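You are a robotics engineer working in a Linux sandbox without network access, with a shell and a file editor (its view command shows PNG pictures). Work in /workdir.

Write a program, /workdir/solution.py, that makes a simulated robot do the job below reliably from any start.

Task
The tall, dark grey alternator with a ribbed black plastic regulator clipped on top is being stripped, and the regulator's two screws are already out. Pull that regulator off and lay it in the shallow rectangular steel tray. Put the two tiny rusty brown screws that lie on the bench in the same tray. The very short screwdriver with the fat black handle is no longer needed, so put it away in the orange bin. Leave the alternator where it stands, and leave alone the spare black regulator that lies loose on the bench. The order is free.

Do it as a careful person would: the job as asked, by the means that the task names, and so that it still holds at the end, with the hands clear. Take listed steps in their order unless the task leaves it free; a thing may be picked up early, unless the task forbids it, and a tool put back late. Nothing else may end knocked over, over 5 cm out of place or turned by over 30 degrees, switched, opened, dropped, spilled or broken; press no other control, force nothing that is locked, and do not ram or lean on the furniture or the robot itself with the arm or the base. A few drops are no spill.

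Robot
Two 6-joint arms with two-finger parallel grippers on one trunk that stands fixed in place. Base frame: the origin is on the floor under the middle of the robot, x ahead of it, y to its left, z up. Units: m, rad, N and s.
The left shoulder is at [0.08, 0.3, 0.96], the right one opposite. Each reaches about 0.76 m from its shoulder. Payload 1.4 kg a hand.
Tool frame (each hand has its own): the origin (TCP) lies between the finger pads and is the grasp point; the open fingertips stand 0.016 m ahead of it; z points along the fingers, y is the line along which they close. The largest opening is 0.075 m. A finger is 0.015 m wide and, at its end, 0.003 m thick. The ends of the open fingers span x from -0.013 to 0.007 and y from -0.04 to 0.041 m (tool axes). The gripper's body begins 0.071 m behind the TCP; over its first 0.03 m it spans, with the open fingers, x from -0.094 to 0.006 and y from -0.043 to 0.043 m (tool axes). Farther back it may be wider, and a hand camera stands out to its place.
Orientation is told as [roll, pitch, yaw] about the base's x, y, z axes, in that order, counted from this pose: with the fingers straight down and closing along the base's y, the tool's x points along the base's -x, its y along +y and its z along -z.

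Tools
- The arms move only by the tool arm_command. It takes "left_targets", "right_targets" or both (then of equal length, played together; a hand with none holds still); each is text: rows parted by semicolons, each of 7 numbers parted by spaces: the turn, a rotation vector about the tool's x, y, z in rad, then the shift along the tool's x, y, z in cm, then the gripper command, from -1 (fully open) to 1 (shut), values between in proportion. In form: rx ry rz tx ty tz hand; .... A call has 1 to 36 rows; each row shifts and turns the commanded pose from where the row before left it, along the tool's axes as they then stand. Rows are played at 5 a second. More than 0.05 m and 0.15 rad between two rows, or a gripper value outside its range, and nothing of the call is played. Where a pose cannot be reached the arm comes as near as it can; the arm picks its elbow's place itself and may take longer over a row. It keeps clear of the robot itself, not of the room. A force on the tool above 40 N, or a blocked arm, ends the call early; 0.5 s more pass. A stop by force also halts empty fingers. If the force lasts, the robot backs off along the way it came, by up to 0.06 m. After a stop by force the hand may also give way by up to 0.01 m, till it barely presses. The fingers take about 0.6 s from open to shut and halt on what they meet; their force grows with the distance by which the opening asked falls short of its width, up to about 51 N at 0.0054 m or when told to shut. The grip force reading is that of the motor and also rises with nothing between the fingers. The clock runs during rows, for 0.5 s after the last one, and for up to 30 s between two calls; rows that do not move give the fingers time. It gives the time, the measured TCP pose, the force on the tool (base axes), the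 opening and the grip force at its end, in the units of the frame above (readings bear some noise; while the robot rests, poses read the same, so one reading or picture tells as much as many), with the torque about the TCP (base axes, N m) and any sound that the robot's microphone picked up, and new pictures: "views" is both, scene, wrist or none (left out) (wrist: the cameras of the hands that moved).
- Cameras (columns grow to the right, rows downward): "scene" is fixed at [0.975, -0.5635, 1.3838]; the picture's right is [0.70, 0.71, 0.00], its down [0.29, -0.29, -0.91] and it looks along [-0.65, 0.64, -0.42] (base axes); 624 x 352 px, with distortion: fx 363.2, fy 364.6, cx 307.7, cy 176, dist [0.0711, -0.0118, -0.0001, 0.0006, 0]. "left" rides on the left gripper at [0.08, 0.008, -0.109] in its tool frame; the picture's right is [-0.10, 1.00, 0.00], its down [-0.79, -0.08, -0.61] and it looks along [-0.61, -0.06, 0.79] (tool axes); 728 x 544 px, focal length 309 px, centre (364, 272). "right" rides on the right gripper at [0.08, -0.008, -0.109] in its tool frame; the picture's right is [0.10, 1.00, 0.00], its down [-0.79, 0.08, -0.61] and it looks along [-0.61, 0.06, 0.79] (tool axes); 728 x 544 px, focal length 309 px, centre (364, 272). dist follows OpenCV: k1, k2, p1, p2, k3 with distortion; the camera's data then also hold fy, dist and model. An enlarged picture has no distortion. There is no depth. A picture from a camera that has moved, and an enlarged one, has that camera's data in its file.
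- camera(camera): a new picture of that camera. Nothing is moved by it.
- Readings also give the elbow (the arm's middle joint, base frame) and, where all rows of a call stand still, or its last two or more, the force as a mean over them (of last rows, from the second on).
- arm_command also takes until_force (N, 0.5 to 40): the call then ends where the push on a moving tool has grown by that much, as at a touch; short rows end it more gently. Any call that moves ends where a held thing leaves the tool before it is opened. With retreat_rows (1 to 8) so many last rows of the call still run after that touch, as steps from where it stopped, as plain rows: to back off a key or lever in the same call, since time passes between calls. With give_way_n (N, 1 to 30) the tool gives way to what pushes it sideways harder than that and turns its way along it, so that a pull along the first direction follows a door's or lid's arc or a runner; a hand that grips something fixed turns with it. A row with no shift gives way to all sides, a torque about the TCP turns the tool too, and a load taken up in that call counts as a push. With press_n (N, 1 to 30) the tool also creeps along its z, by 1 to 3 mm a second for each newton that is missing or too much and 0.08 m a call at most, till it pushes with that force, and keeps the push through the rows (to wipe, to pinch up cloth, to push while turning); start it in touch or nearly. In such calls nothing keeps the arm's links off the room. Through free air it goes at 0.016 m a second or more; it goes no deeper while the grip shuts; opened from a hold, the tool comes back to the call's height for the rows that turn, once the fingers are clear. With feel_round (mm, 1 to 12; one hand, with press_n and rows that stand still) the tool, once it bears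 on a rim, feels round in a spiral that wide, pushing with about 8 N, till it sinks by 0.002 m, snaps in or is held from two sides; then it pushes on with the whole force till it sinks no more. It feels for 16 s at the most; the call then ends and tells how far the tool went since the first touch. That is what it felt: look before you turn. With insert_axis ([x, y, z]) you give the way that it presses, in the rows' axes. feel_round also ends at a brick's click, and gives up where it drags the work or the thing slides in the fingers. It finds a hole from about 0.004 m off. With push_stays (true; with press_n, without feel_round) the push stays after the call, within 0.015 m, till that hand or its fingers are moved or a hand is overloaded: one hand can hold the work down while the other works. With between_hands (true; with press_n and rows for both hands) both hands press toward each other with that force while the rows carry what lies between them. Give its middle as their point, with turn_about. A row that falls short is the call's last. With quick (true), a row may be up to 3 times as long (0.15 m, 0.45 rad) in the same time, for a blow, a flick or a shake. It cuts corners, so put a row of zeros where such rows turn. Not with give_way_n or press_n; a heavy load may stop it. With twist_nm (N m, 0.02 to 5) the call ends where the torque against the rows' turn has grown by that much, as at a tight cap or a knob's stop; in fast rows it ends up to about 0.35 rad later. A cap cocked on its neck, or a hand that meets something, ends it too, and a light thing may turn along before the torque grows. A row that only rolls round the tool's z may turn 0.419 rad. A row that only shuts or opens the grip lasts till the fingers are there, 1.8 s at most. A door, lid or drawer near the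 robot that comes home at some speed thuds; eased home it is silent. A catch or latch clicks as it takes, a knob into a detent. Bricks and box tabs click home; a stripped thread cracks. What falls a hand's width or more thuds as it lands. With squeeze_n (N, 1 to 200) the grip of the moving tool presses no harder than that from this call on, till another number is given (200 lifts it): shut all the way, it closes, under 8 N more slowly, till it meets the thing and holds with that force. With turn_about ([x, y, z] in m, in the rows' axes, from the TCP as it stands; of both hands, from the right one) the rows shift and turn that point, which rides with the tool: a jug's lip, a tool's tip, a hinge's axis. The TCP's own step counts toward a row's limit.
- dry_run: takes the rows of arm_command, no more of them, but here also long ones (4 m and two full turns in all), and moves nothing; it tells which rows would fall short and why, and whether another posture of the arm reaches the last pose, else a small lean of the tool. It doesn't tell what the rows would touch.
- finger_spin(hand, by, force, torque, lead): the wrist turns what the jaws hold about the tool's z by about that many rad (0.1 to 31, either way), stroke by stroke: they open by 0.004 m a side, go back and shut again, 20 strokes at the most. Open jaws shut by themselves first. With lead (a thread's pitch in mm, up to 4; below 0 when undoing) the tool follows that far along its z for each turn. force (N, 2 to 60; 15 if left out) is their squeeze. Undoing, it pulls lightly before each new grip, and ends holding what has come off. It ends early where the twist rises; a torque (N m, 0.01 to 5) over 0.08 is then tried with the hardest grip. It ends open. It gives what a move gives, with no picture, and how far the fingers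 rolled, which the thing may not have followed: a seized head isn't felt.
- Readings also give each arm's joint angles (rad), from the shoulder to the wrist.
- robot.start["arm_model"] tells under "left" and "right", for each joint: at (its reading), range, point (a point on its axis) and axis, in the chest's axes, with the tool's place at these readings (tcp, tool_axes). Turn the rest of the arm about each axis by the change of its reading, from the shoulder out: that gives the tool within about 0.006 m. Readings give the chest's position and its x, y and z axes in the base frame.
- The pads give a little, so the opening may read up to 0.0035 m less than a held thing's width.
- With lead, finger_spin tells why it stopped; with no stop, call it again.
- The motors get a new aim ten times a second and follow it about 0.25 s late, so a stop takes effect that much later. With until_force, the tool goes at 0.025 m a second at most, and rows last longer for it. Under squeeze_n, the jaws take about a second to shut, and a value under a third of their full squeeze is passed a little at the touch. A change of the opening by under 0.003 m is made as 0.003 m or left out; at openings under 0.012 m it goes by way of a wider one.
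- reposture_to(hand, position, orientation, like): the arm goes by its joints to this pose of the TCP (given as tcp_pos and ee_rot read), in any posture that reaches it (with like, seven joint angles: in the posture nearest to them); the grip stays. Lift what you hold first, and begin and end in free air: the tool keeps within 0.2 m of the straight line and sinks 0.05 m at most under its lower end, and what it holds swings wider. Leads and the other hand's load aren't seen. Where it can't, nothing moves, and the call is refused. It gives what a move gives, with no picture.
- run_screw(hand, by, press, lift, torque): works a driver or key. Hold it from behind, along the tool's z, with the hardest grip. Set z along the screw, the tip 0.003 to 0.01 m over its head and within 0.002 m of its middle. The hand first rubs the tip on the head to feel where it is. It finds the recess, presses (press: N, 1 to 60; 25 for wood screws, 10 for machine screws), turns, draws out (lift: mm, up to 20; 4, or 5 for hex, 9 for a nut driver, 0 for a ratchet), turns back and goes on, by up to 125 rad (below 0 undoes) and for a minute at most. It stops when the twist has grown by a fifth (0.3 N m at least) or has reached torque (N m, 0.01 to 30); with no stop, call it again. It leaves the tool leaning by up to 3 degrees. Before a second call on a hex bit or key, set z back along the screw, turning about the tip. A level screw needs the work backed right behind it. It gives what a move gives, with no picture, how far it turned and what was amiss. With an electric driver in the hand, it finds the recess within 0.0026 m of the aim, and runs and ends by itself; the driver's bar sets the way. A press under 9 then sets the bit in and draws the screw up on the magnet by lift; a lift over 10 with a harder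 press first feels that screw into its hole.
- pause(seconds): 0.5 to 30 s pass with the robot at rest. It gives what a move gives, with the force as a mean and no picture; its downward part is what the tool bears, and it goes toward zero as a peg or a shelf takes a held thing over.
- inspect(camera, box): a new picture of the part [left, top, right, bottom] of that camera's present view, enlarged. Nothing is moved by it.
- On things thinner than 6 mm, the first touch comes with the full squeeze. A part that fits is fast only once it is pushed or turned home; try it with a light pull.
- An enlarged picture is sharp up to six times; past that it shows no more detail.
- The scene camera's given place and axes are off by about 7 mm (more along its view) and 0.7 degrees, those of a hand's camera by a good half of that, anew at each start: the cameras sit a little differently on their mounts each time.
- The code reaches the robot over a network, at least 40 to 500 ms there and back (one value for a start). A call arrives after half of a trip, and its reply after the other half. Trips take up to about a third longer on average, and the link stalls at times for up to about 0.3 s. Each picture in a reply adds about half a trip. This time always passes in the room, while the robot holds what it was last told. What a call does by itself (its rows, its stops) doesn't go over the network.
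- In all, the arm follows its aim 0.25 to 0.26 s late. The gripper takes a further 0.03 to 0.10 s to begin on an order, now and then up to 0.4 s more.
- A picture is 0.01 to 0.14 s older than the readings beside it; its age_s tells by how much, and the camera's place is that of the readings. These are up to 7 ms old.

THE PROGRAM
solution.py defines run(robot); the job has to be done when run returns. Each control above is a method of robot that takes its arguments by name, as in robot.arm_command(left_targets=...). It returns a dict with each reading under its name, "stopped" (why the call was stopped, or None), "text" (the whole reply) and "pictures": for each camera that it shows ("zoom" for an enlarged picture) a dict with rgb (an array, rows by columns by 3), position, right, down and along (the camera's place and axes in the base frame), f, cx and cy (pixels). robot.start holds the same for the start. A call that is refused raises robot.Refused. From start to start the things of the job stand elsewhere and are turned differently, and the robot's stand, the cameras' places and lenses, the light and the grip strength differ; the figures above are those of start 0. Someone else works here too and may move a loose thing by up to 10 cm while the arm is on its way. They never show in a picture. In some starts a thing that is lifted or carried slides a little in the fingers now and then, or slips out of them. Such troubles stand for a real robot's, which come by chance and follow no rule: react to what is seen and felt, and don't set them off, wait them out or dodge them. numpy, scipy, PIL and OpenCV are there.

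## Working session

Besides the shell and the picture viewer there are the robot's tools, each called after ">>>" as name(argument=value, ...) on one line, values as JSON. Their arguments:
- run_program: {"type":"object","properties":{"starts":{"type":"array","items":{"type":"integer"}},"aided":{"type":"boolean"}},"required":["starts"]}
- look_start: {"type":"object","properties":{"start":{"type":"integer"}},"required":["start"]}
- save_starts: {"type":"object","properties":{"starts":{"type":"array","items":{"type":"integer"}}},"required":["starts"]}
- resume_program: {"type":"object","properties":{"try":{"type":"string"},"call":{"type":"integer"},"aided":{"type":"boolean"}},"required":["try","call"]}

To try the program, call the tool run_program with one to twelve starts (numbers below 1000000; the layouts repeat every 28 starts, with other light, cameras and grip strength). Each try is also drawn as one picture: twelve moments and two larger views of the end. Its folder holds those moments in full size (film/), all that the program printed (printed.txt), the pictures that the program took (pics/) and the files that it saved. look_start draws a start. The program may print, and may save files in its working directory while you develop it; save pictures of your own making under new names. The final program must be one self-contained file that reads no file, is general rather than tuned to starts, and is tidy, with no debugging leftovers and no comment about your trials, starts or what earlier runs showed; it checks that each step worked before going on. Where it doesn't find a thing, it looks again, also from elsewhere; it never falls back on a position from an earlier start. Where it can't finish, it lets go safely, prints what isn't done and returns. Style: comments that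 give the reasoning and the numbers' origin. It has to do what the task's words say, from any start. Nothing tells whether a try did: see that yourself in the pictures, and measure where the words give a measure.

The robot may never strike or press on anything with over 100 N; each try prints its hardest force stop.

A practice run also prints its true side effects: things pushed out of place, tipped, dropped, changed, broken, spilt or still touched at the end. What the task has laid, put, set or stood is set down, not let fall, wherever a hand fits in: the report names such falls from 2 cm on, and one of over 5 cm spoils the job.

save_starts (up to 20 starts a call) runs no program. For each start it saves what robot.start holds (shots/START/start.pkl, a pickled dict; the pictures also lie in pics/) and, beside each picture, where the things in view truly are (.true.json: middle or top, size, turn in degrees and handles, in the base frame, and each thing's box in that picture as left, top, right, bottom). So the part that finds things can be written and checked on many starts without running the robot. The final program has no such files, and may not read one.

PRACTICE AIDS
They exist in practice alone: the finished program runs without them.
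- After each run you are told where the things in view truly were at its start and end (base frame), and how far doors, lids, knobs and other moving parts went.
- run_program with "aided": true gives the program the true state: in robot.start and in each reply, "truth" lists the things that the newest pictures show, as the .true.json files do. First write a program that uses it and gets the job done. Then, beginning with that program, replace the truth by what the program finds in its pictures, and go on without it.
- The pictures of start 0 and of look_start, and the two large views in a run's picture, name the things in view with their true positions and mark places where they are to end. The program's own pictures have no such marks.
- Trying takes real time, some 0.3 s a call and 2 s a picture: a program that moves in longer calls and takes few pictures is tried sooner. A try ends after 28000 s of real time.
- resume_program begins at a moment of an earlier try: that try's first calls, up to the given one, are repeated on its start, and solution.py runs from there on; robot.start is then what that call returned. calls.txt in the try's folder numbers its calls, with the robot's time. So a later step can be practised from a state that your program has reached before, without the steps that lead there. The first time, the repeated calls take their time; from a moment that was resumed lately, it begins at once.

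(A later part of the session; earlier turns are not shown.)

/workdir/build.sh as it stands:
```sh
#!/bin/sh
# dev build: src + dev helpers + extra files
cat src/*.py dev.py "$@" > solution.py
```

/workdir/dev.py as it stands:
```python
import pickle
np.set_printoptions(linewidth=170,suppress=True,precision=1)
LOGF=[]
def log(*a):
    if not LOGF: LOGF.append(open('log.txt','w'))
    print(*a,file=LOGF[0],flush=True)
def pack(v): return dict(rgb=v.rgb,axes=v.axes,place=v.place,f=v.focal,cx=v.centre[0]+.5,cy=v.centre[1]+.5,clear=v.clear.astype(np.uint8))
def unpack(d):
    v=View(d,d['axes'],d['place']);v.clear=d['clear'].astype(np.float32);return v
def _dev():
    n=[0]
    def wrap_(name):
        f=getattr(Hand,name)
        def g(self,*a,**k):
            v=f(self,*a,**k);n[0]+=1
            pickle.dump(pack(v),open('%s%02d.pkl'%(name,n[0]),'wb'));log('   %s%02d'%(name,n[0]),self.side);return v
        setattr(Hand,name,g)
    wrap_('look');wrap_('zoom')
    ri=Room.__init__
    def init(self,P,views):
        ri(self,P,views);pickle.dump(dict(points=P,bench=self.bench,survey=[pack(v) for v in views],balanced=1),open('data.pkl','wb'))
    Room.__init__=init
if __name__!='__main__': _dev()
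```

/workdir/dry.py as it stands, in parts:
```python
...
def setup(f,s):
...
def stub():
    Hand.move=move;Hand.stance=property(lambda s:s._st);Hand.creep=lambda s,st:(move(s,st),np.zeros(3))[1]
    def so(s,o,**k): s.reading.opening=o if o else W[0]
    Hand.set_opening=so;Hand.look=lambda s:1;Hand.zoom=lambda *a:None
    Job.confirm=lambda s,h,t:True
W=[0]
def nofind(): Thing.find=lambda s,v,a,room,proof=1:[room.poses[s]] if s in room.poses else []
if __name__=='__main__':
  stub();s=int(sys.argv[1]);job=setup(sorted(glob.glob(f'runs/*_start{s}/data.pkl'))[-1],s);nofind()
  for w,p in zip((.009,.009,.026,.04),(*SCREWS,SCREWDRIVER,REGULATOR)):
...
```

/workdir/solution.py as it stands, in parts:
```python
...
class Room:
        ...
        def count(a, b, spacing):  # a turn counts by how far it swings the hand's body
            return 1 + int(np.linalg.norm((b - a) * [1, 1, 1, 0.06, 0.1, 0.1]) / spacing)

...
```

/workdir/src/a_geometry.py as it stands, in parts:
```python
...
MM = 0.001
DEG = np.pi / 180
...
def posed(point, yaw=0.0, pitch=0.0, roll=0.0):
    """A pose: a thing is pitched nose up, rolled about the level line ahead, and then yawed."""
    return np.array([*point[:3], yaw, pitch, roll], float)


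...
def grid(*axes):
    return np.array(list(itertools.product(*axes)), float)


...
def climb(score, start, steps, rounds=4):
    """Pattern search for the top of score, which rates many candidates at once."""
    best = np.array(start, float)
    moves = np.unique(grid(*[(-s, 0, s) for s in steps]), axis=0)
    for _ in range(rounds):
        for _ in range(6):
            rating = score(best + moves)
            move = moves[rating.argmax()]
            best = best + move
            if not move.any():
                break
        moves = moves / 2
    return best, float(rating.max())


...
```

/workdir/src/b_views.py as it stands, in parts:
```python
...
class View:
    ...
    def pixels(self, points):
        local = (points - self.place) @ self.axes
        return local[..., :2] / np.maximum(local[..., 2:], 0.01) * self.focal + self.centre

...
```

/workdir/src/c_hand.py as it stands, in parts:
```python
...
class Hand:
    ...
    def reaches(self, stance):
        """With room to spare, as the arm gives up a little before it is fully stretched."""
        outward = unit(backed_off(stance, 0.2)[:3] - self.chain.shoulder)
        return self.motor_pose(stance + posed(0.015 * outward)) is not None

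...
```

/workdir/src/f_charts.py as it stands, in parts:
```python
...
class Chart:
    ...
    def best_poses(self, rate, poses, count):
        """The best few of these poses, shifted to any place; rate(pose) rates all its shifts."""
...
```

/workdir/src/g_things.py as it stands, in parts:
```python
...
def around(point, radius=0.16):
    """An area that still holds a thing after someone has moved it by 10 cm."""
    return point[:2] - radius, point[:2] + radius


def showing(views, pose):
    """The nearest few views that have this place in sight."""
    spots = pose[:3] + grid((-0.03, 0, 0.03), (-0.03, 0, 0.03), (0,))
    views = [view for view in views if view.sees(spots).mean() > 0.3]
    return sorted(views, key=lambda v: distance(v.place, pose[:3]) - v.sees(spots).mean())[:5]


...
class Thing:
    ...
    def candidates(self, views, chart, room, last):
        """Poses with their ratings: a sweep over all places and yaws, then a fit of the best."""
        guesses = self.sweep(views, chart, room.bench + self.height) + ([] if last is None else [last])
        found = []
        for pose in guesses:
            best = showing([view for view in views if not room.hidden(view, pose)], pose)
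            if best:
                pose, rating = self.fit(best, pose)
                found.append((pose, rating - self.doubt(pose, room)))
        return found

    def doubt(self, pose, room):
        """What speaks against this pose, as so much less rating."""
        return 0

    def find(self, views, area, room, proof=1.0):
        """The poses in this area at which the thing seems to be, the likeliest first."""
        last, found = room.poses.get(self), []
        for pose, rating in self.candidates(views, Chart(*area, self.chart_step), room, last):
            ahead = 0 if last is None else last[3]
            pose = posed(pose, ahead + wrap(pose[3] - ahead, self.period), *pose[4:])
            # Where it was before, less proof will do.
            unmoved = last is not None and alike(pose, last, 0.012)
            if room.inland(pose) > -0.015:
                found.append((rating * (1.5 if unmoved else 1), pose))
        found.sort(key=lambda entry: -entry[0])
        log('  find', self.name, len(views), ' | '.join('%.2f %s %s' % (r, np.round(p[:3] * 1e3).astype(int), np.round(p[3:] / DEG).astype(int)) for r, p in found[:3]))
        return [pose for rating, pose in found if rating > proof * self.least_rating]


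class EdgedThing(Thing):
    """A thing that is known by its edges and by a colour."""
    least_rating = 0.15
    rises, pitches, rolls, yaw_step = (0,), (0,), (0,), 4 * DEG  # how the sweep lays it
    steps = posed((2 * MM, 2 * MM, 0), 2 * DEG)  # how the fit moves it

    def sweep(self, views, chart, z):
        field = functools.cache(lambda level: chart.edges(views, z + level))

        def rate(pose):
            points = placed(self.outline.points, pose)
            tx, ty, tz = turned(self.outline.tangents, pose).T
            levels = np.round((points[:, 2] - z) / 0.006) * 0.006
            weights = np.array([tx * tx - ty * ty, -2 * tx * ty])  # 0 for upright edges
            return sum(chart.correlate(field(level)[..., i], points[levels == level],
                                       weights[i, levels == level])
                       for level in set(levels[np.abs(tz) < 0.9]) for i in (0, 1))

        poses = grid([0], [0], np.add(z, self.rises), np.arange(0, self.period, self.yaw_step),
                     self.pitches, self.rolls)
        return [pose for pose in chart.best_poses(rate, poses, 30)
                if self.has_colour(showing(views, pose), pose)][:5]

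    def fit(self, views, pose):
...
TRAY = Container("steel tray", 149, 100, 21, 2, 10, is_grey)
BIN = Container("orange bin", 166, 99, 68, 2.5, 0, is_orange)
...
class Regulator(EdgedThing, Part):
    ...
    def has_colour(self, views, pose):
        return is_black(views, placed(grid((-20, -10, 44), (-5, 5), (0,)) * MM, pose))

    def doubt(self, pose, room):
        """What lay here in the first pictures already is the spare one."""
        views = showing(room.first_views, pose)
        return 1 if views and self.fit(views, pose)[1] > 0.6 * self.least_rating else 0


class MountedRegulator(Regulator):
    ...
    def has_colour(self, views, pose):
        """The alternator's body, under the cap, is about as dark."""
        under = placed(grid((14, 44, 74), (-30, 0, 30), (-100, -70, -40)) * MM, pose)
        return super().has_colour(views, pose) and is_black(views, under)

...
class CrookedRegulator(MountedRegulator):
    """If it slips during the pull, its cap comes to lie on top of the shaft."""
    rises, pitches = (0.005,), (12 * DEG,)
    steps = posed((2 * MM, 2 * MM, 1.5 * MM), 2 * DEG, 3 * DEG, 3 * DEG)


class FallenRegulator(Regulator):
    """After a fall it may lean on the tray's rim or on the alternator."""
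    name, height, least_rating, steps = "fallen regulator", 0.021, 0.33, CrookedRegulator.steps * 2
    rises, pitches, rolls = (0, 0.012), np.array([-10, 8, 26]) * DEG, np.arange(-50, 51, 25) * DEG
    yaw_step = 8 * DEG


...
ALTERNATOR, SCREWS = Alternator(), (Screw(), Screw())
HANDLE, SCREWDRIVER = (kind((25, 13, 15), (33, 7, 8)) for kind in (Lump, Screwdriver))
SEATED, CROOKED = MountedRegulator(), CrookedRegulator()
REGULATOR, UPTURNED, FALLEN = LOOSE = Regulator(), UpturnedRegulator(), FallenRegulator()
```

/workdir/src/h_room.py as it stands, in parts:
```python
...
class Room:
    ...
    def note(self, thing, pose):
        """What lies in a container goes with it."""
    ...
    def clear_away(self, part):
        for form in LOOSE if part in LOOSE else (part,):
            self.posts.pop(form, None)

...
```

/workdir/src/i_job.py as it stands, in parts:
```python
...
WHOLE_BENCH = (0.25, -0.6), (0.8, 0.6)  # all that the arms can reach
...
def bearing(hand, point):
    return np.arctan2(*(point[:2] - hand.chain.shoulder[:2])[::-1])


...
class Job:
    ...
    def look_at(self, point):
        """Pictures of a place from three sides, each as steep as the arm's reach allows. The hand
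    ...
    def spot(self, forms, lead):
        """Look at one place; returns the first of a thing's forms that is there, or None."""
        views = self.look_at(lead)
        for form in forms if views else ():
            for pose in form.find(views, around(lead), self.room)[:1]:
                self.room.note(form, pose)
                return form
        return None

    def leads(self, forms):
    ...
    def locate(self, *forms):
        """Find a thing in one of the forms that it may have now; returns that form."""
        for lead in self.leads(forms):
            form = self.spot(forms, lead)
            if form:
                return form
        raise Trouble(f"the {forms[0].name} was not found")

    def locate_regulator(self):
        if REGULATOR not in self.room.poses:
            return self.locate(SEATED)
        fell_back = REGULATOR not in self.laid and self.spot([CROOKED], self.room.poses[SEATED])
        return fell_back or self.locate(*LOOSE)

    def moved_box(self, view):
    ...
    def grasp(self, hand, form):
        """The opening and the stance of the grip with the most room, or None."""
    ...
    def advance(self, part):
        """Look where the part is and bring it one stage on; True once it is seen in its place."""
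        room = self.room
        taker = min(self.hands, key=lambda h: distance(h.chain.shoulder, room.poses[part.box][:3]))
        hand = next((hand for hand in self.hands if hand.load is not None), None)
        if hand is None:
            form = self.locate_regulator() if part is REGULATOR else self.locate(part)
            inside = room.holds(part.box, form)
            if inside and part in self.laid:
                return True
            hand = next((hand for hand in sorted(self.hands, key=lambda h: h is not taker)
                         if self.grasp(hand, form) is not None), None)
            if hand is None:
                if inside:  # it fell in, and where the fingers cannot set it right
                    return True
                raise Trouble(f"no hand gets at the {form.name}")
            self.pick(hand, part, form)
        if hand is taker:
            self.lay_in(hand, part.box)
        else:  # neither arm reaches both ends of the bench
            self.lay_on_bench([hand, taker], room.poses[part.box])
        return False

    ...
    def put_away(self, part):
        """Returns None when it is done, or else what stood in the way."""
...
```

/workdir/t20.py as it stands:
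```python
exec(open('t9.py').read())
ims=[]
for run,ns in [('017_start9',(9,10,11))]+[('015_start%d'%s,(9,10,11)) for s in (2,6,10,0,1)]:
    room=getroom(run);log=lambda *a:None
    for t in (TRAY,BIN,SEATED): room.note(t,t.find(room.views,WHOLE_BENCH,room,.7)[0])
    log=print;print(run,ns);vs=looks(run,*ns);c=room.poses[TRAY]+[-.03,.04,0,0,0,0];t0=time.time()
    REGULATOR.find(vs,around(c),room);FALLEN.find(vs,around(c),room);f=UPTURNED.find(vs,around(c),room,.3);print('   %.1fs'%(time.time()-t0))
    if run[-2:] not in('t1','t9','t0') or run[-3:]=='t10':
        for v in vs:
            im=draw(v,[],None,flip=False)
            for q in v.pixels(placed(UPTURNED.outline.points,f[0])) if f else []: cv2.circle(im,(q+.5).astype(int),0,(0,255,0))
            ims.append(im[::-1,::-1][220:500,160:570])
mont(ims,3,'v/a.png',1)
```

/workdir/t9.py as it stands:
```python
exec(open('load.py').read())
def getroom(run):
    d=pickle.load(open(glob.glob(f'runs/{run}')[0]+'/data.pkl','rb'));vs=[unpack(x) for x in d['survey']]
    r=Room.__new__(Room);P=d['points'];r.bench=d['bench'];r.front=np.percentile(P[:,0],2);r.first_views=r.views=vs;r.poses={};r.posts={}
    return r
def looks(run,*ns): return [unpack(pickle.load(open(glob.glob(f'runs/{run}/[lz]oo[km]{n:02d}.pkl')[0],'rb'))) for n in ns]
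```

```bash
cd /workdir; cat load.py; cat > t21.py <<'E'
exec(open('t9.py').read())
import cProfile,pstats
run='017_start9';ns=(9,10,11)
room=getroom(run);log=lambda *a:None
t0=time.time()
for t in (TRAY,BIN,SEATED): room.note(t,t.find(room.views,WHOLE_BENCH,room,.7)[0])
print(time.time()-t0)
log=print;vs=looks(run,*ns);c=room.poses[TRAY]+[-.03,.04,0,0,0,0];t0=time.time()
cProfile.run('UPTURNED.find(vs,around(c),room,.3)','/tmp/prof')
pstats.Stats('/tmp/prof').sort_stats('cumtime').print_stats(22)
E
timeout 400 python3 t21.py 2>&1 | cut -c1-160
```

```text
import glob,pickle,time,sys,json
for f in sorted(glob.glob('/workdir/src/*.py'))+['/workdir/dev.py']: exec(compile(open(f).read(),f,'exec'))
log=print
class Fake: pass
def fake(s=0):
    rb=Fake();rb.start=pickle.load(open(f'/workdir/shots/{s}/start.pkl','rb'));return rb
def ortho(v,pose,xs,ys,z,res,gamma=0.6):
    X,Y=np.meshgrid(np.arange(xs[1],xs[0],-res),np.arange(ys[1],ys[0],-res),indexing='ij')
    P=placed(np.stack([X,Y,0*X+z],-1).reshape(-1,3)*MM,pose).reshape(X.shape+(3,))
    im=(255*(sample(v.rgb,v.pixels(P))/255)**gamma).astype(np.uint8)[...,::-1].copy()
    st=10 if res<0.5 else 50
    for x in range(-900,900,st):
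        r=int((xs[1]-x)/res);c=int((ys[1]-x)/res)
        for y in range(-900,900,st): cv2.circle(im,(int((ys[1]-y)/res),r),1,(0,255,255),-1)
        cv2.putText(im,str(x),(0,r),0,.35,(0,255,255));cv2.putText(im,str(x),(c,10),0,.35,(0,255,255))
    return im
def draw(v,lines,pose,im=None,col=(0,255,0),gamma=.6,flip=True):
    if im is None: im=(255*(v.rgb/255)**gamma).astype(np.uint8)[...,::-1].copy()
    for l in lines:
        px=v.pixels(placed(np.array(l),pose))
        cv2.polylines(im,[np.round(np.clip(px,-2000,2000)*8).astype(np.int32)],False,col,1,cv2.LINE_AA,3)
    return im[::-1,::-1].copy() if flip else im
def mont(ims,cols,out,sc=1):
    H=max(i.shape[0] for i in ims);W=max(i.shape[1] for i in ims)
    ims=[np.pad(i,((0,H-i.shape[0]),(0,W-i.shape[1]),(0,0))) for i in ims]
    while len(ims)%cols: ims.append(ims[0]*0)
    m=np.vstack([np.hstack(ims[i:i+cols]) for i in range(0,len(ims),cols)])
    cv2.imwrite(out,m if sc==1 else cv2.resize(m,None,fx=sc,fy=sc,interpolation=cv2.INTER_AREA))
11.39205026626587
  find fallen regulator 3 0.64 [479 -59 900] [ 7  9 -1] | 0.24 [551 -23 910] [-134   -3    5] | 0.20 [544 -90 912] [123  -6  -3]
Fri Dec 25 14:02:25 2026    /tmp/prof

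         455961 function calls (455935 primitive calls) in 47.277 seconds

   Ordered by: cumulative time
   List reduced from 225 to 22 due to restriction <22>

   ncalls  tottime  percall  cumtime  percall filename:lineno(function)
        1    0.000    0.000   47.277   47.277 {built-in method builtins.exec}
        1    0.000    0.000   47.276   47.276 <string>:1(<module>)
        1    0.000    0.000   47.276   47.276 /workdir/src/g_things.py:71(find)
        1    0.000    0.000   47.275   47.275 /workdir/src/g_things.py:56(candidates)
     1670    0.200    0.000   45.478    0.027 {built-in method builtins.sum}
        1    0.000    0.000   26.615   26.615 /workdir/src/g_things.py:92(sweep)
        1    0.101    0.101   26.603   26.603 /workdir/src/f_charts.py:47(best_poses)
     1350    0.071    0.000   26.502    0.020 /workdir/src/g_things.py:95(rate)
    20250    0.234    0.000   25.994    0.001 /workdir/src/g_things.py:100(<genexpr>)
    18900    0.220    0.000   25.553    0.001 /workdir/src/f_charts.py:32(correlate)
    18900   24.727    0.001   24.727    0.001 {filter2D}
        8    0.000    0.000   20.655    2.582 /workdir/src/g_things.py:109(fit)
       16    0.005    0.000   20.642    1.290 /workdir/src/a_geometry.py:112(climb)
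      160    0.007    0.000   20.630    0.129 /workdir/src/b_views.py:81(match)
      152    0.001    0.000   20.620    0.136 /workdir/src/g_things.py:112(<lambda>)
        4    0.000    0.000   13.993    3.498 /workdir/src/g_things.py:339(doubt)
      820    0.005    0.000   13.792    0.017 /workdir/src/b_views.py:84(<genexpr>)
      660    1.190    0.002   13.736    0.021 /workdir/src/b_views.py:61(edge_match)
     2535   11.382    0.004   11.382    0.004 /workdir/src/b_views.py:45(pixels)
     1093    0.005    0.000    5.501    0.005 /workdir/src/b_views.py:53(sees)
      820    0.003    0.000    5.493    0.007 /workdir/src/b_views.py:85(<genexpr>)
     1875    0.161    0.000    3.666    0.002 /workdir/src/b_views.py:14(sample)
```

```bash
cd /workdir; cat > ed.py <<'E'
def edit(p,*pairs):
    s=open(p).read()
    for a,b in zip(pairs[::2],pairs[1::2]):
        assert s.count(a)==1,(s.count(a),a)
        s=s.replace(a,b)
    open(p,'w').write(s)
E
python3 - <<'E'
from ed import edit
edit('src/a_geometry.py','''    moves = np.unique(grid(*[(-s, 0, s) for s in steps]), axis=0)
''','''    moves = np.unique(grid(*[(-s, 0, s) for s in steps]), axis=0)
    moves = moves[np.count_nonzero(moves, axis=1) <= 2]
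''')
edit('src/b_views.py','''        local = (points - self.place) @ self.axes
''','''        local = np.tensordot(points - self.place, self.axes, 1)
''')
edit('src/g_things.py','''    yaw_step = 8 * DEG
''','''    yaw_step, chart_step = 8 * DEG, 3 * MM
''')
E
timeout 500 python3 t20.py 2>&1 | cut -c1-200
```

```text
017_start9 (9, 10, 11)
  find regulator 3 0.25 [480 -58 894] [9 0 0] | 0.15 [480 -38 893] [-18   0   0]
  find fallen regulator 3 0.25 [478 -58 896] [ 9 -1  8] | 0.05 [457  58 907] [-106    5   77] | 0.04 [382  74 896] [-122   29  -64]
  find fallen regulator 3 0.64 [479 -59 901] [8 8 0] | 0.17 [509 -91 913] [ 70 -11  -5] | 0.03 [455  30 904] [-128   25  -47]
   33.9s
015_start2 (9, 10, 11)
  find regulator 3 0.11 [375  27 891] [79  0  0] | 0.10 [550 -73 905] [-6  0  0] | 0.08 [458  49 902] [-110    0    0]
  find fallen regulator 3 0.08 [377  26 903] [124  31  54] | 0.06 [377  78 896] [-129   40  -85] | 0.06 [615 -70 887] [170  -1  48]
  find fallen regulator 3 0.45 [497 -47 908] [-2  1 44] | 0.09 [522 -71 896] [  0 -23  62] | 0.04 [568 -61 899] [-27  -3 -41]
   33.7s
015_start6 (9, 10, 11)
  find regulator 3 0.07 [563  55 891] [-113    0    0]
  find fallen regulator 3 0.07 [563 -86 909] [-26  19 -55] | 0.07 [476   3 900] [-83  -8 -51] | 0.06 [482 -89 884] [118  23  81]
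  find fallen regulator 3 0.06 [482 -79 894] [100   8  70] | 0.05 [548  43 912] [-144   23  -58] | 0.05 [483 -43 889] [-126   32  -67]
   36.4s
015_start10 (9, 10, 11)
  find regulator 3 0.15 [492 -39 895] [-103    0    0] | 0.11 [507 -46 896] [-123    0    0] | 0.09 [483 -81 897] [20  0  0]
  find fallen regulator 3 0.08 [379  71 892] [113  19  50] | 0.06 [454 104 898] [-83  28  65] | 0.06 [586   0 885] [125 -12  36]
  find fallen regulator 3 0.45 [489 -44 911] [-103   -6    0] | 0.25 [ 520 -103  905] [156   1  -6] | 0.23 [ 443 -107  904] [30  2  3]
   37.8s
015_start0 (9, 10, 11)
  find regulator 3 0.35 [488 -23 891] [-177    0    0] | 0.08 [556  -2 896] [9 0 0]
  find fallen regulator 3 0.10 [429  40 910] [84 -9 68] | 0.08 [432  54 897] [-106    9  -65] | 0.07 [544 -23 903] [-15  17 -55]
  find fallen regulator 3 0.06 [428  68 913] [-120   26  -61] | 0.06 [514  49 902] [-128   20  -68] | 0.05 [430  14 905] [114  26  63]
   34.5s
015_start1 (9, 10, 11)
  find regulator 3 0.09 [556  -4 881] [9 0 0] | 0.07 [508  49 896] [-110    0    0]
  find fallen regulator 3 0.07 [ 480 -142  900] [ 87 -12  58] | 0.05 [427  23 914] [91  0 72] | 0.03 [431  52 895] [-104    7  -66]
  find fallen regulator 3 0.04 [435  45 891] [-116   23  -72] | 0.04 [436  78 886] [-126   33  -70] | 0.04 [499  45 906] [-133   30  -49]
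   37.0s
```

View /workdir/v/a.png

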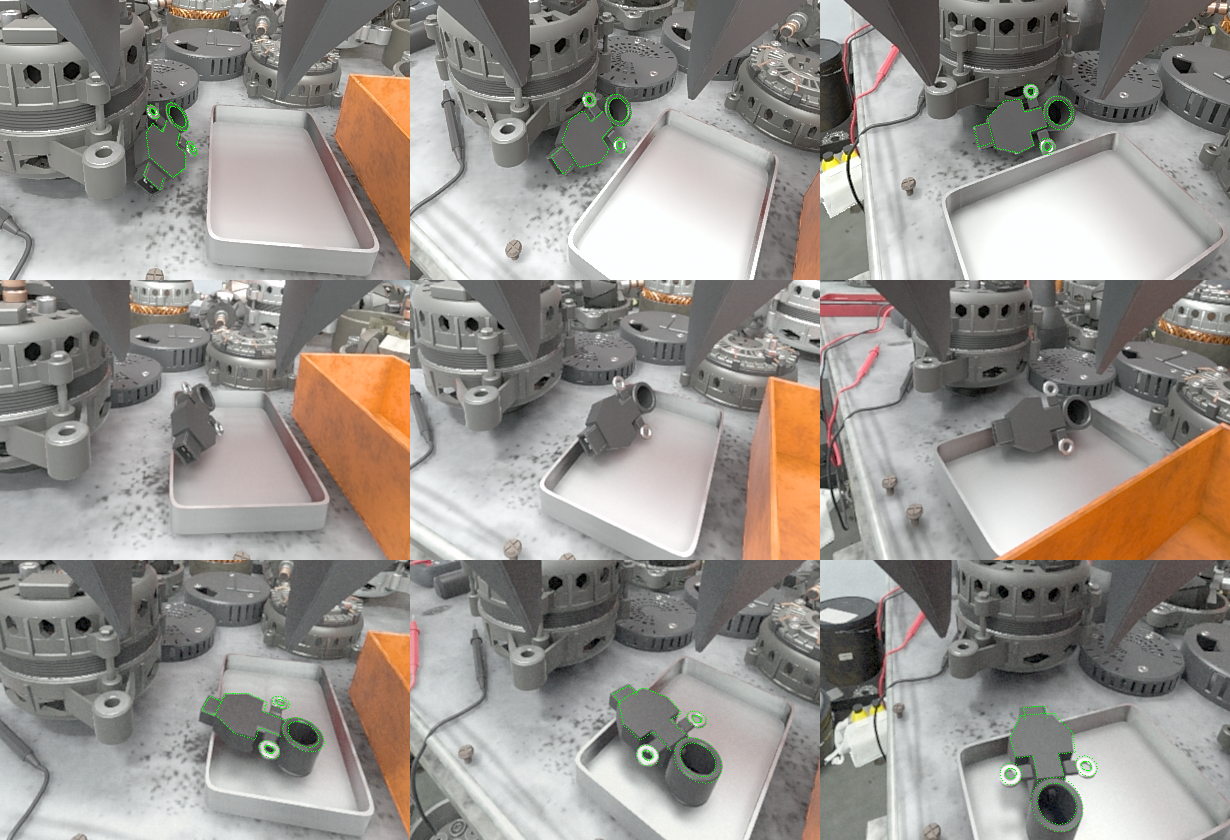

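```bash
cd /workdir; python3 - <<'E'
from ed import edit
edit('src/g_things.py','''    def find(self, views, area, room, proof=1.0):
        """The poses in this area at which the thing seems to be, the likeliest first."""
        last, found''','''    def rated(self, views, area, room):
        """The poses in this area at which the thing may be with their ratings, the best first."""
        last, found''',
'''        return [pose for rating, pose in found if rating > proof * self.least_rating]
''','''        return found

    def find(self, views, area, room, proof=1.0):
        return [pose for rating, pose in self.rated(views, area, room)
                if rating > proof * self.least_rating]
''',
'''    rises, pitches, rolls, yaw_step = (0,), (0,), (0,), 4 * DEG  # how the sweep lays it
''','''    attitudes, yaw_step = [(0, 0, 0)], 4 * DEG  # the sweep's rise in mm, pitch and roll in degrees
''',
'''        poses = grid([0], [0], np.add(z, self.rises), np.arange(0, self.period, self.yaw_step),
                     self.pitches, self.rolls)
        return [pose for pose in chart.best_poses(rate, poses, 30)
                if self.has_colour(showing(views, pose), pose)][:5]
''','''        guesses = []
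        for rise, pitch, roll in self.attitudes:
            poses = [posed((0, 0, z + rise * MM), yaw, pitch * DEG, roll * DEG)
                     for yaw in np.arange(0, self.period, self.yaw_step)]
            guesses += [pose for pose in chart.best_poses(rate, poses, 30) if self.has_colour(
                showing(views, pose), pose)][:2 + 3 // len(self.attitudes)]
        return guesses
''',
'''    rises, pitches = (0.005,), (12 * DEG,)
''','''    attitudes = [(5, 12, 0)]
''',
'''    rises, pitches, rolls = (0, 0.012), np.array([-10, 8, 26]) * DEG, np.arange(-50, 51, 25) * DEG
''','''    attitudes = [(0, 0, 0), (0, 12, 0), (10, -8, 0), (8, 28, 0)] + [
        (rise, pitch, side * roll) for rise, roll in ((5, 22), (9, 45), (18, 45))
        for pitch in (0, 16) for side in (1, -1)]
''',
'''                found.append((pose, rating - self.doubt(pose, room)))
''','''                found.append((pose, rating - (rating > self.least_rating / 2 and self.doubt(pose, room))))
''')
edit('src/i_job.py','''        """Look at one place; returns the first of a thing's forms that is there, or None."""
        views = self.look_at(lead)
        for form in forms if views else ():
            for pose in form.find(views, around(lead), self.room)[:1]:
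                self.room.note(form, pose)
                return form
        return None
''','''        """Look at one place; returns the form of a thing that fits best there, or None."""
        views = self.look_at(lead)
        found = [(rating / form.least_rating, form, pose) for form in forms if views
                 for rating, pose in form.rated(views, around(lead), self.room)]
        proof, form, pose = max(found, key=lambda entry: entry[0], default=(0, None, None))
        if proof < 1:
            return None
        self.room.note(form, pose)
        return form
''')
E
sed -i 's/REGULATOR.find(vs,around(c),room);FALLEN/FALLEN/' t20.py; timeout 550 python3 t20.py 2>&1 | cut -c1-200
```

```text
Traceback (most recent call last):
  File "/workdir/t20.py", line 5, in <module>
    for t in (TRAY,BIN,SEATED): room.note(t,t.find(room.views,WHOLE_BENCH,room,.7)[0])
                                            ~~~~~~^^^^^^^^^^^^^^^^^^^^^^^^^^^^^^^^
  File "/workdir/src/g_things.py", line 86, in find
    return [pose for rating, pose in self.rated(views, area, room)
                                     ~~~~~~~~~~^^^^^^^^^^^^^^^^^^^
  File "/workdir/src/g_things.py", line 74, in rated
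    for pose, rating in self.candidates(views, Chart(*area, self.chart_step), room, last):
                        ~~~~~~~~~~~~~~~^^^^^^^^^^^^^^^^^^^^^^^^^^^^^^^^^^^^^^^^^^^^^^^^^^
  File "/workdir/src/g_things.py", line 58, in candidates
    guesses = self.sweep(views, chart, room.bench + self.height) + ([] if last is None else [last])
              ~~~~~~~~~~^^^^^^^^^^^^^^^^^^^^^^^^^^^^^^^^^^^^^^^^
  File "/workdir/src/g_things.py", line 112, in sweep
    guesses += [pose for pose in chart.best_poses(rate, poses, 30) if self.has_colour(
                                 ~~~~~~~~~~~~~~~~^^^^^^^^^^^^^^^^^
  File "/workdir/src/f_charts.py", line 54, in best_poses
    return [np.r_[self.xy[i, j], poses[best[i, j], 2:]] for i, j in self.peaks(rating, count, 0.01)]
                                 ~~~~~^^^^^^^^^^^^^^^^
TypeError: list indices must be integers or slices, not tuple
```

```bash
cd /workdir; python3 - <<'E'
from ed import edit
edit('src/g_things.py','''rating - (rating > self.least_rating / 2 and self.doubt(pose, room))''','''rating - self.doubt(pose, room)''')
edit('src/f_charts.py','''poses[best[i, j], 2:]''','''poses[best[i, j]][2:]''')
E
timeout 550 python3 t20.py 2>&1 | cut -c1-200
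```

```text
017_start9 (9, 10, 11)
  find fallen regulator 3 0.26 [479 -58 896] [9 1 8] | 0.26 [479 -58 895] [9 1 7] | 0.25 [480 -58 894] [ 8  3 -1]
  find fallen regulator 3 0.64 [479 -59 901] [8 8 0] | 0.64 [479 -59 901] [8 8 0] | 0.64 [479 -59 901] [7 8 0]
   37.0s
015_start2 (9, 10, 11)
  find fallen regulator 3 0.13 [552 -73 903] [-5 -6  8] | 0.12 [375 -47 929] [-110   20  -52] | 0.11 [377  20 900] [90  8 -2]
  find fallen regulator 3 0.46 [498 -46 907] [-1  2 45] | 0.46 [498 -46 907] [-1  2 45] | 0.46 [497 -46 908] [-2  2 45]
   44.4s
015_start6 (9, 10, 11)
  find fallen regulator 3 0.11 [ 602 -100  902] [-3 -4 47] | 0.09 [565 -88 904] [-18  12 -38] | 0.09 [568 -88 904] [ -8   4 -39]
  find fallen regulator 3 0.38 [608 -99 903] [-4  5 55] | 0.38 [608 -99 903] [-4  5 55] | 0.36 [608 -97 902] [-2 10 54]
   53.1s
015_start10 (9, 10, 11)
  find fallen regulator 3 0.22 [489 -42 906] [-102  -15   14] | 0.15 [472 -86 906] [70  1 -8] | 0.15 [472 -86 906] [70  1 -5]
  find fallen regulator 3 0.45 [489 -44 912] [-102   -7   -1] | 0.45 [489 -43 911] [-102   -6    0] | 0.45 [489 -44 911] [-103   -6    0]
   50.8s
015_start0 (9, 10, 11)
  find fallen regulator 3 0.35 [488 -23 891] [-177    0    0] | 0.12 [495 -25 900] [62  7 -6] | 0.12 [427  63 908] [-94   6 -50]
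  find fallen regulator 3 0.15 [486 -35 901] [167  -1  -1] | 0.15 [486 -31 898] [171   2  -2] | 0.15 [487 -31 897] [165  -5  -2]
   51.6s
015_start1 (9, 10, 11)
  find fallen regulator 3 0.16 [643 -15 902] [19 54 -2] | 0.10 [493  52 915] [-131   17  -42] | 0.09 [ 475 -144  903] [111  12  39]
  find fallen regulator 3 0.11 [635 -32 890] [-24   5  -2] | 0.11 [622 -22 900] [-42   4  11] | 0.10 [ 657 -178  910] [34  5 19]
   52.2s
```

```bash
cd /workdir; cat sv.py; python3 sv.py 015_start0 3 0.6 09 10 11
```

```text
# sv.py run cols scale names... : montage of saved views
exec(open('load.py').read())
ims=[]
for n in sys.argv[4:]:
    st,n=n.split(':') if ':' in n else ('*',n);run=glob.glob('runs/%s_start%s'%(sys.argv[1],st))[0]
    f=glob.glob(f'{run}/[lz]oo[km]{n}.pkl')[0];v=unpack(pickle.load(open(f,'rb')))
    im=draw(v,[],None,gamma=.75);im=cv2.resize(im,(728,544));cv2.putText(im,f[9:-4],(5,25),0,.9,(0,255,255),2);ims.append(im)
mont(ims,int(sys.argv[2]),'v/a.png',float(sys.argv[3]))Traceback (most recent call last):
  File "/workdir/sv.py", line 5, in <module>
    st,n=n.split(':') if ':' in n else ('*',n);run=glob.glob('runs/%s_start%s'%(sys.argv[1],st))[0]
                                                   ~~~~~~~~~~~~~~~~~~~~~~~~~~~~~~~~~~~~~~~~~~~~~^^^
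IndexError: list index out of range
```

View /workdir/v/a.png

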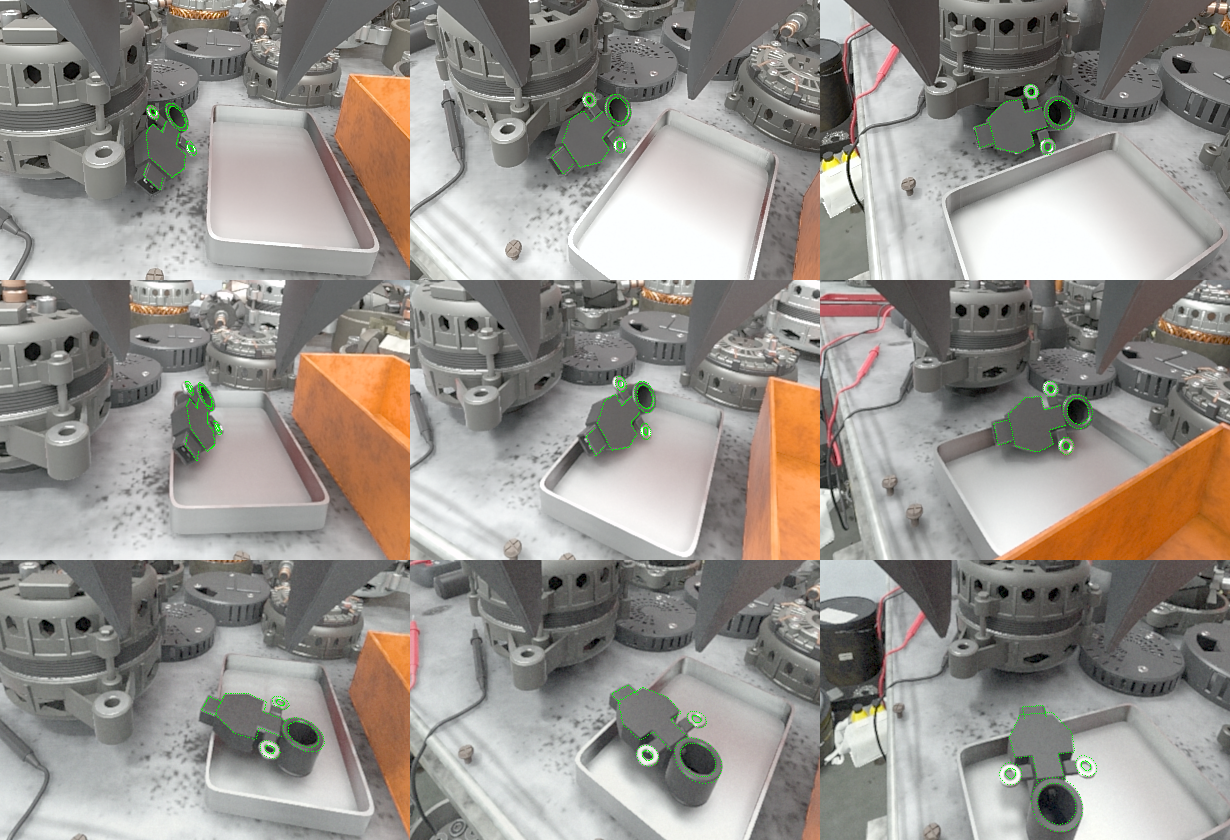

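```bash
cd /workdir; python3 sv.py 015 3 0.55 0:09 0:10 0:11
```

```text
(no output)
```

View /workdir/v/a.png

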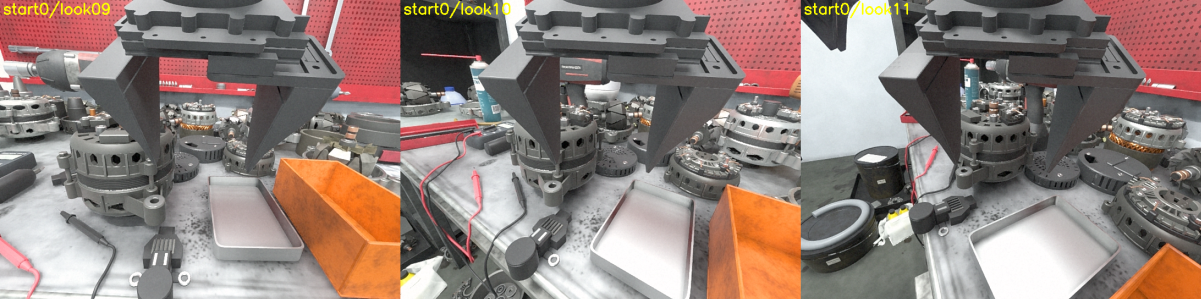

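```bash
cd /workdir; python3 - <<'E'
from ed import edit
edit('src/g_things.py','''    name, height, least_rating, steps = "fallen regulator", 0.021, 0.33, CrookedRegulator.steps * 2
''','''    name, height, least_rating, steps = "fallen regulator", 0.021, 0.3, CrookedRegulator.steps * 2
''')
edit('src/i_job.py','''        fell_back = REGULATOR not in self.laid and self.spot([CROOKED], self.room.poses[SEATED])
        return fell_back or self.locate(*LOOSE)
''','''        form, place = (REGULATOR, REGULATOR) if REGULATOR in self.laid else (CROOKED, SEATED)
        return self.spot([form], self.room.poses[place]) or self.locate(*LOOSE)
''')
E
cat > t22.py <<'E'
exec(open('dry.py').read().split("if __name__")[0])
import cProfile,pstats
stub();s=2;job=setup(sorted(glob.glob(f'runs/*_start{s}/data.pkl'))[-1],s);nofind()
for p in SCREWS: job.room.clear_away(p)
W[0]=.026
cProfile.run('job.put_away(SCREWDRIVER)','/tmp/prof')
pstats.Stats('/tmp/prof').sort_stats('cumtime').print_stats(18)
E
timeout 550 python3 t22.py 2>&1 | cut -c1-170
```

```text
  find steel tray 14 0.40 [ 503 -129  905] [0 0 0] | 0.26 [ 486 -129  905] [0 0 0] | 0.17 [552 293 905] [1 0 0]
  find orange bin 14 0.37 [ 485 -253  952] [0 0 0] | 0.19 [ 440 -253  952] [1 0 0] | 0.15 [ 528 -253  952] [0 0 0]
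  find regulator on the alternator 14 0.31 [ 479   28 1024] [13  0  0] | 0.10 [ 591  442 1024] [-138    0    0] | 0.06 [ 629 -283 1026] [-30   0   0]
  find screwdriver 14 0.74 [521 231 900] [0 0 0] | 0.25 [560 165 900] [-59   0   0] | 0.10 [ 492 -254  900] [6 0 0]
  find screw 14 0.89 [414 -55 892] [0 0 0] | 0.81 [ 396 -169  892] [0 0 0] | 0.50 [ 638 -161  892] [0 0 0]
  find screw 14 0.81 [ 396 -169  892] [0 0 0] | 0.50 [ 638 -161  892] [0 0 0] | 0.42 [ 566 -361  892] [0 0 0]
== screwdriver
  stance left (array([ 491.8,  254. , 1003.4,  -38.6,   20. ,    0. ]), 'room 83.7')
   step left [ 491.8  254.  1003.4  -38.6   20.     0. ] [0. 0. 0.] 75.2 [-0.5  1.1  0.4]
  stance left (array([ 484. ,  236.1, 1003.4,   -8.6,   20. ,    0. ]), 'room 81.3')
   step left [ 484.   236.1 1003.4   -8.6   20.     0. ] [0. 0. 0.] 75.2 [-0.5  1.1  0.4]
  stance left (array([ 486.2,  216.8, 1003.4,   21.4,   20. ,    0. ]), 'room 58.5')
   step left [ 486.2  216.8 1003.4   21.4   20.     0. ] [0. 0. 0.] 75.2 [-0.5  1.1  0.4]
Traceback (most recent call last):
  File "/workdir/t22.py", line 6, in <module>
    cProfile.run('job.put_away(SCREWDRIVER)','/tmp/prof')
    ~~~~~~~~~~~~^^^^^^^^^^^^^^^^^^^^^^^^^^^^^^^^^^^^^^^^^
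  File "<string>", line 1, in <module>
  File "/workdir/src/i_job.py", line 401, in put_away
    if self.advance(part):
       ~~~~~~~~~~~~^^^^^^
  File "/workdir/src/i_job.py", line 368, in advance
    form = self.locate_regulator() if part is REGULATOR else self.locate(part)
                                                             ~~~~~~~~~~~^^^^^^
  File "/workdir/src/i_job.py", line 174, in locate
    form = self.spot(forms, lead)
  File "/workdir/src/i_job.py", line 149, in spot
    for rating, pose in form.rated(views, around(lead), self.room)]
                        ~~~~~~~~~~^^^^^^^^^^^^^^^^^^^^^^^^^^^^^^^^
  File "/workdir/src/g_things.py", line 74, in rated
    for pose, rating in self.candidates(views, Chart(*area, self.chart_step), room, last):
                        ~~~~~~~~~~~~~~~^^^^^^^^^^^^^^^^^^^^^^^^^^^^^^^^^^^^^^^^^^^^^^^^^^
  File "/workdir/src/g_things.py", line 300, in candidates
    found = super().candidates(views, chart, room, last)
  File "/workdir/src/g_things.py", line 58, in candidates
    guesses = self.sweep(views, chart, room.bench + self.height) + ([] if last is None else [last])
              ~~~~~~~~~~^^^^^^^^^^^^^^^^^^^^^^^^^^^^^^^^^^^^^^^^
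  File "/workdir/src/g_things.py", line 253, in sweep
    colours, seen = chart.colours(views, z)
                    ~~~~~~~~~~~~~^^^^^^^^^^
  File "/workdir/src/f_charts.py", line 18, in colours
    offsets = points - view.place
                       ^^^^^^^^^^
AttributeError: 'int' object has no attribute 'place'
```

```bash
cd /workdir; python3 - <<'E'
from ed import edit
edit('src/i_job.py','''            hand = next((hand for hand in sorted(self.hands, key=lambda h: h is not taker)
                         if self.grasp(hand, form) is not None), None)
''','''            pose = room.poses[form]
            near = taker.reaches(posed(pose, bearing(taker, pose), 50 * DEG))
            hand = next((hand for hand in sorted(self.hands, key=lambda h: (h is taker) != near)
                         if self.grasp(hand, form) is not None), None)
''')
edit('dry.py','''Thing.find=lambda s,v,a,room,proof=1:[room.poses[s]] if s in room.poses else []''','''Thing.rated=lambda s,v,a,room:[(9,room.poses[s])] if s in room.poses else []''')
E
timeout 550 python3 t22.py 2>&1 | tail -n +7| cut -c1-170
```

```text
== screwdriver
  stance left (array([ 491.8,  254. , 1003.4,  -38.6,   20. ,    0. ]), 'room 83.7')
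   step left [ 491.8  254.  1003.4  -38.6   20.     0. ] [0. 0. 0.] 75.2 [-0.5  1.1  0.4]
  stance left (array([ 484. ,  236.1, 1003.4,   -8.6,   20. ,    0. ]), 'room 81.3')
   step left [ 484.   236.1 1003.4   -8.6   20.     0. ] [0. 0. 0.] 75.2 [-0.5  1.1  0.4]
  stance left (array([ 486.2,  216.8, 1003.4,   21.4,   20. ,    0. ]), 'room 58.5')
   step left [ 486.2  216.8 1003.4   21.4   20.     0. ] [0. 0. 0.] 75.2 [-0.5  1.1  0.4]
  stance left (array([527. , 230.5, 890. ,   0. ,  30. ,   0. ]), 'room 59.7')
  stance left (array([527. , 230.5, 890. ,   0. ,  30. ,   0. ]), 'room 59.7')
  route 20 2
   step left [507.  230.5 934.6   0.   30.    0. ] [0. 0. 0.] 42.0 [-0.5  1.1  0.4]
   step left [507.  230.5 924.6   0.   30.    0. ] [0. 0. 0.] 42.0 [-0.5  1.1  0.4]
  grip 26.0 [-0.5  1.1  0.4]
   lift [0. 0. 0.] 26.0 [-0.5  1.1  0.4]
  stance left (array([414.1, -48. , 891.3,   0. ,  32. ,   0. ]), 'room 10.0')
  route 7827 3
   step left [403.8 112.8 924.9 -15.   31.    0. ] [0. 0. 0.] 26.0 [-0.5  1.1  0.4]
   step left [374.2   5.3 925.1 -45.   31.7   0. ] [0. 0. 0.] 26.0 [-0.5  1.1  0.4]
   step left [392.9 -48.  925.2   0.   32.    0. ] [0. 0. 0.] 26.0 [-0.5  1.1  0.4]
   step left [392.9 -48.  925.2   0.   32.    0. ] [0. 0. 0.] 36.0 [-0.5  1.1  0.4]
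== screwdriver
  route 51 2
   step left [392.9 -48.  935.2   0.   32.    0. ] [0. 0. 0.] 36.0 [-0.5  1.1  0.4]
   step left [ 350.  300. 1070.    0.   22.    0.] [0. 0. 0.] 36.0 [-0.5  1.1  0.4]
  stance right (array([ 396.4,  -74. , 1006.2,   65.9,   15. ,    0. ]), 'room 65.1')
   step right [ 396.4  -74.  1006.2   65.9   15.     0. ] [0. 0. 0.] 75.2 [-0.3  0.3  0.7]
  stance right (array([ 384.9,  -64.7, 1006.2,   35.9,   15. ,    0. ]), 'room 77.9')
   step right [ 384.9  -64.7 1006.2   35.9   15.     0. ] [0. 0. 0.] 75.2 [-0.3  0.3  0.7]
  stance right (array([ 379.7,  -50.9, 1006.2,    5.9,   15. ,    0. ]), 'room 57.8')
   step right [ 379.7  -50.9 1006.2    5.9   15.     0. ] [0. 0. 0.] 75.2 [-0.3  0.3  0.7]
  stance right (array([407.8, -48. , 890. ,   0. ,  30. ,   0. ]), 'room 12.6')
  stance right (array([407.8, -48. , 890. ,   0. ,  30. ,   0. ]), 'room 12.6')
   step right [387.8 -48.  924.6   0.   30.    0. ] [0. 0. 0.] 42.0 [-0.3  0.3  0.7]
  grip 26.0 [-0.3  0.3  0.7]
   lift [0. 0. 0.] 26.0 [-0.3  0.3  0.7]
  stance right (array([ 470.4, -252.9,  900.9,    0.5,   15. ,    0. ]), 'room 8.6')
  route 69 3
   step right [ 446.3 -193.1  981.5   15.4   19.4    0. ] [0. 0. 0.] 26.0 [-0.3  0.3  0.7]
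   step right [ 460.1 -227.3  992.6    0.4   16.9    0. ] [0. 0. 0.] 26.0 [-0.3  0.3  0.7]
   step right [ 470.4 -252.9  990.9    0.5   15.     0. ] [0. 0. 0.] 26.0 [-0.3  0.3  0.7]
   step right [ 470.4 -252.9  990.9    0.5   15.     0. ] [0. 0. 0.] 36.0 [-0.3  0.3  0.7]
== screwdriver
  stance right (array([ 450.4, -269.8, 1006.2,   36.5,   15. ,    0. ]), 'room 53.0')
   step right [ 450.4 -269.8 1006.2   36.5   15.     0. ] [0. 0. 0.] 36.0 [-0.3  0.3  0.7]
  stance right (array([ 445. , -256.1, 1006.2,    6.5,   15. ,    0. ]), 'room 53.0')
   step right [ 445.  -256.1 1006.2    6.5   15.     0. ] [0. 0. 0.] 75.0 [-0.3  0.3  0.7]
  stance right (array([ 447.1, -241.5, 1006.2,  -23.5,   15. ,    0. ]), 'room 53.0')
   step right [ 447.1 -241.5 1006.2  -23.5   15.     0. ] [0. 0. 0.] 75.0 [-0.3  0.3  0.7]
Fri Dec 25 14:16:40 2026    /tmp/prof

         15386407 function calls (15386034 primitive calls) in 36.576 seconds

   Ordered by: cumulative time
   List reduced from 330 to 18 due to restriction <18>

   ncalls  tottime  percall  cumtime  percall filename:lineno(function)
        1    0.000    0.000   36.576   36.576 {built-in method builtins.exec}
        1    0.000    0.000   36.576   36.576 <string>:1(<module>)
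        1    0.000    0.000   36.576   36.576 /workdir/src/i_job.py:397(put_away)
        3    0.000    0.000   36.576   12.192 /workdir/src/i_job.py:362(advance)
        1    0.004    0.004   32.140   32.140 /workdir/src/i_job.py:345(lay_on_bench)
    20900    6.863    0.000   19.007    0.001 /workdir/src/h_room.py:69(clearance)
       14    0.011    0.001   18.600    1.329 /workdir/src/i_job.py:97(travel)
       14    0.439    0.031   18.502    1.322 /workdir/src/h_room.py:98(route)
       15    0.096    0.006   13.570    0.905 /workdir/src/h_room.py:83(best_stance)
     5682    0.061    0.000   10.865    0.002 /workdir/src/c_hand.py:119(motor_pose)
     5714    0.748    0.000    9.054    0.002 /workdir/src/a_geometry.py:151(inverse)
   317695    7.953    0.000    7.953    0.000 /workdir/src/h_room.py:9(gap_to)
     7770    0.050    0.000    7.067    0.001 /workdir/src/h_room.py:104(clear)
   627862    0.410    0.000    4.650    0.000 /workdir/src/a_geometry.py:25(turn)
    57882    1.249    0.000    4.537    0.000 /workdir/src/h_room.py:14(outside_box)
    38605    2.175    0.000    4.330    0.000 /workdir/src/a_geometry.py:141(forward)
   627862    3.947    0.000    3.947    0.000 {Rodrigues}
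   112777    0.619    0.000    2.966    0.000 /workdir/src/a_geometry.py:54(tool_axes)
```

```bash
cd /workdir; ./build.sh; python3 -c "import solution"; cat lg.sh
```

```text
#!/bin/sh
# brief log: lg.sh RUN_startS
grep -e '==' -e TROUBLE -e STOPPED -e grip -e DROP -e 'find screw' -e 'find regul' -e 'find fallen' runs/$1/log.txt | cut -c1-${2:-100}
```

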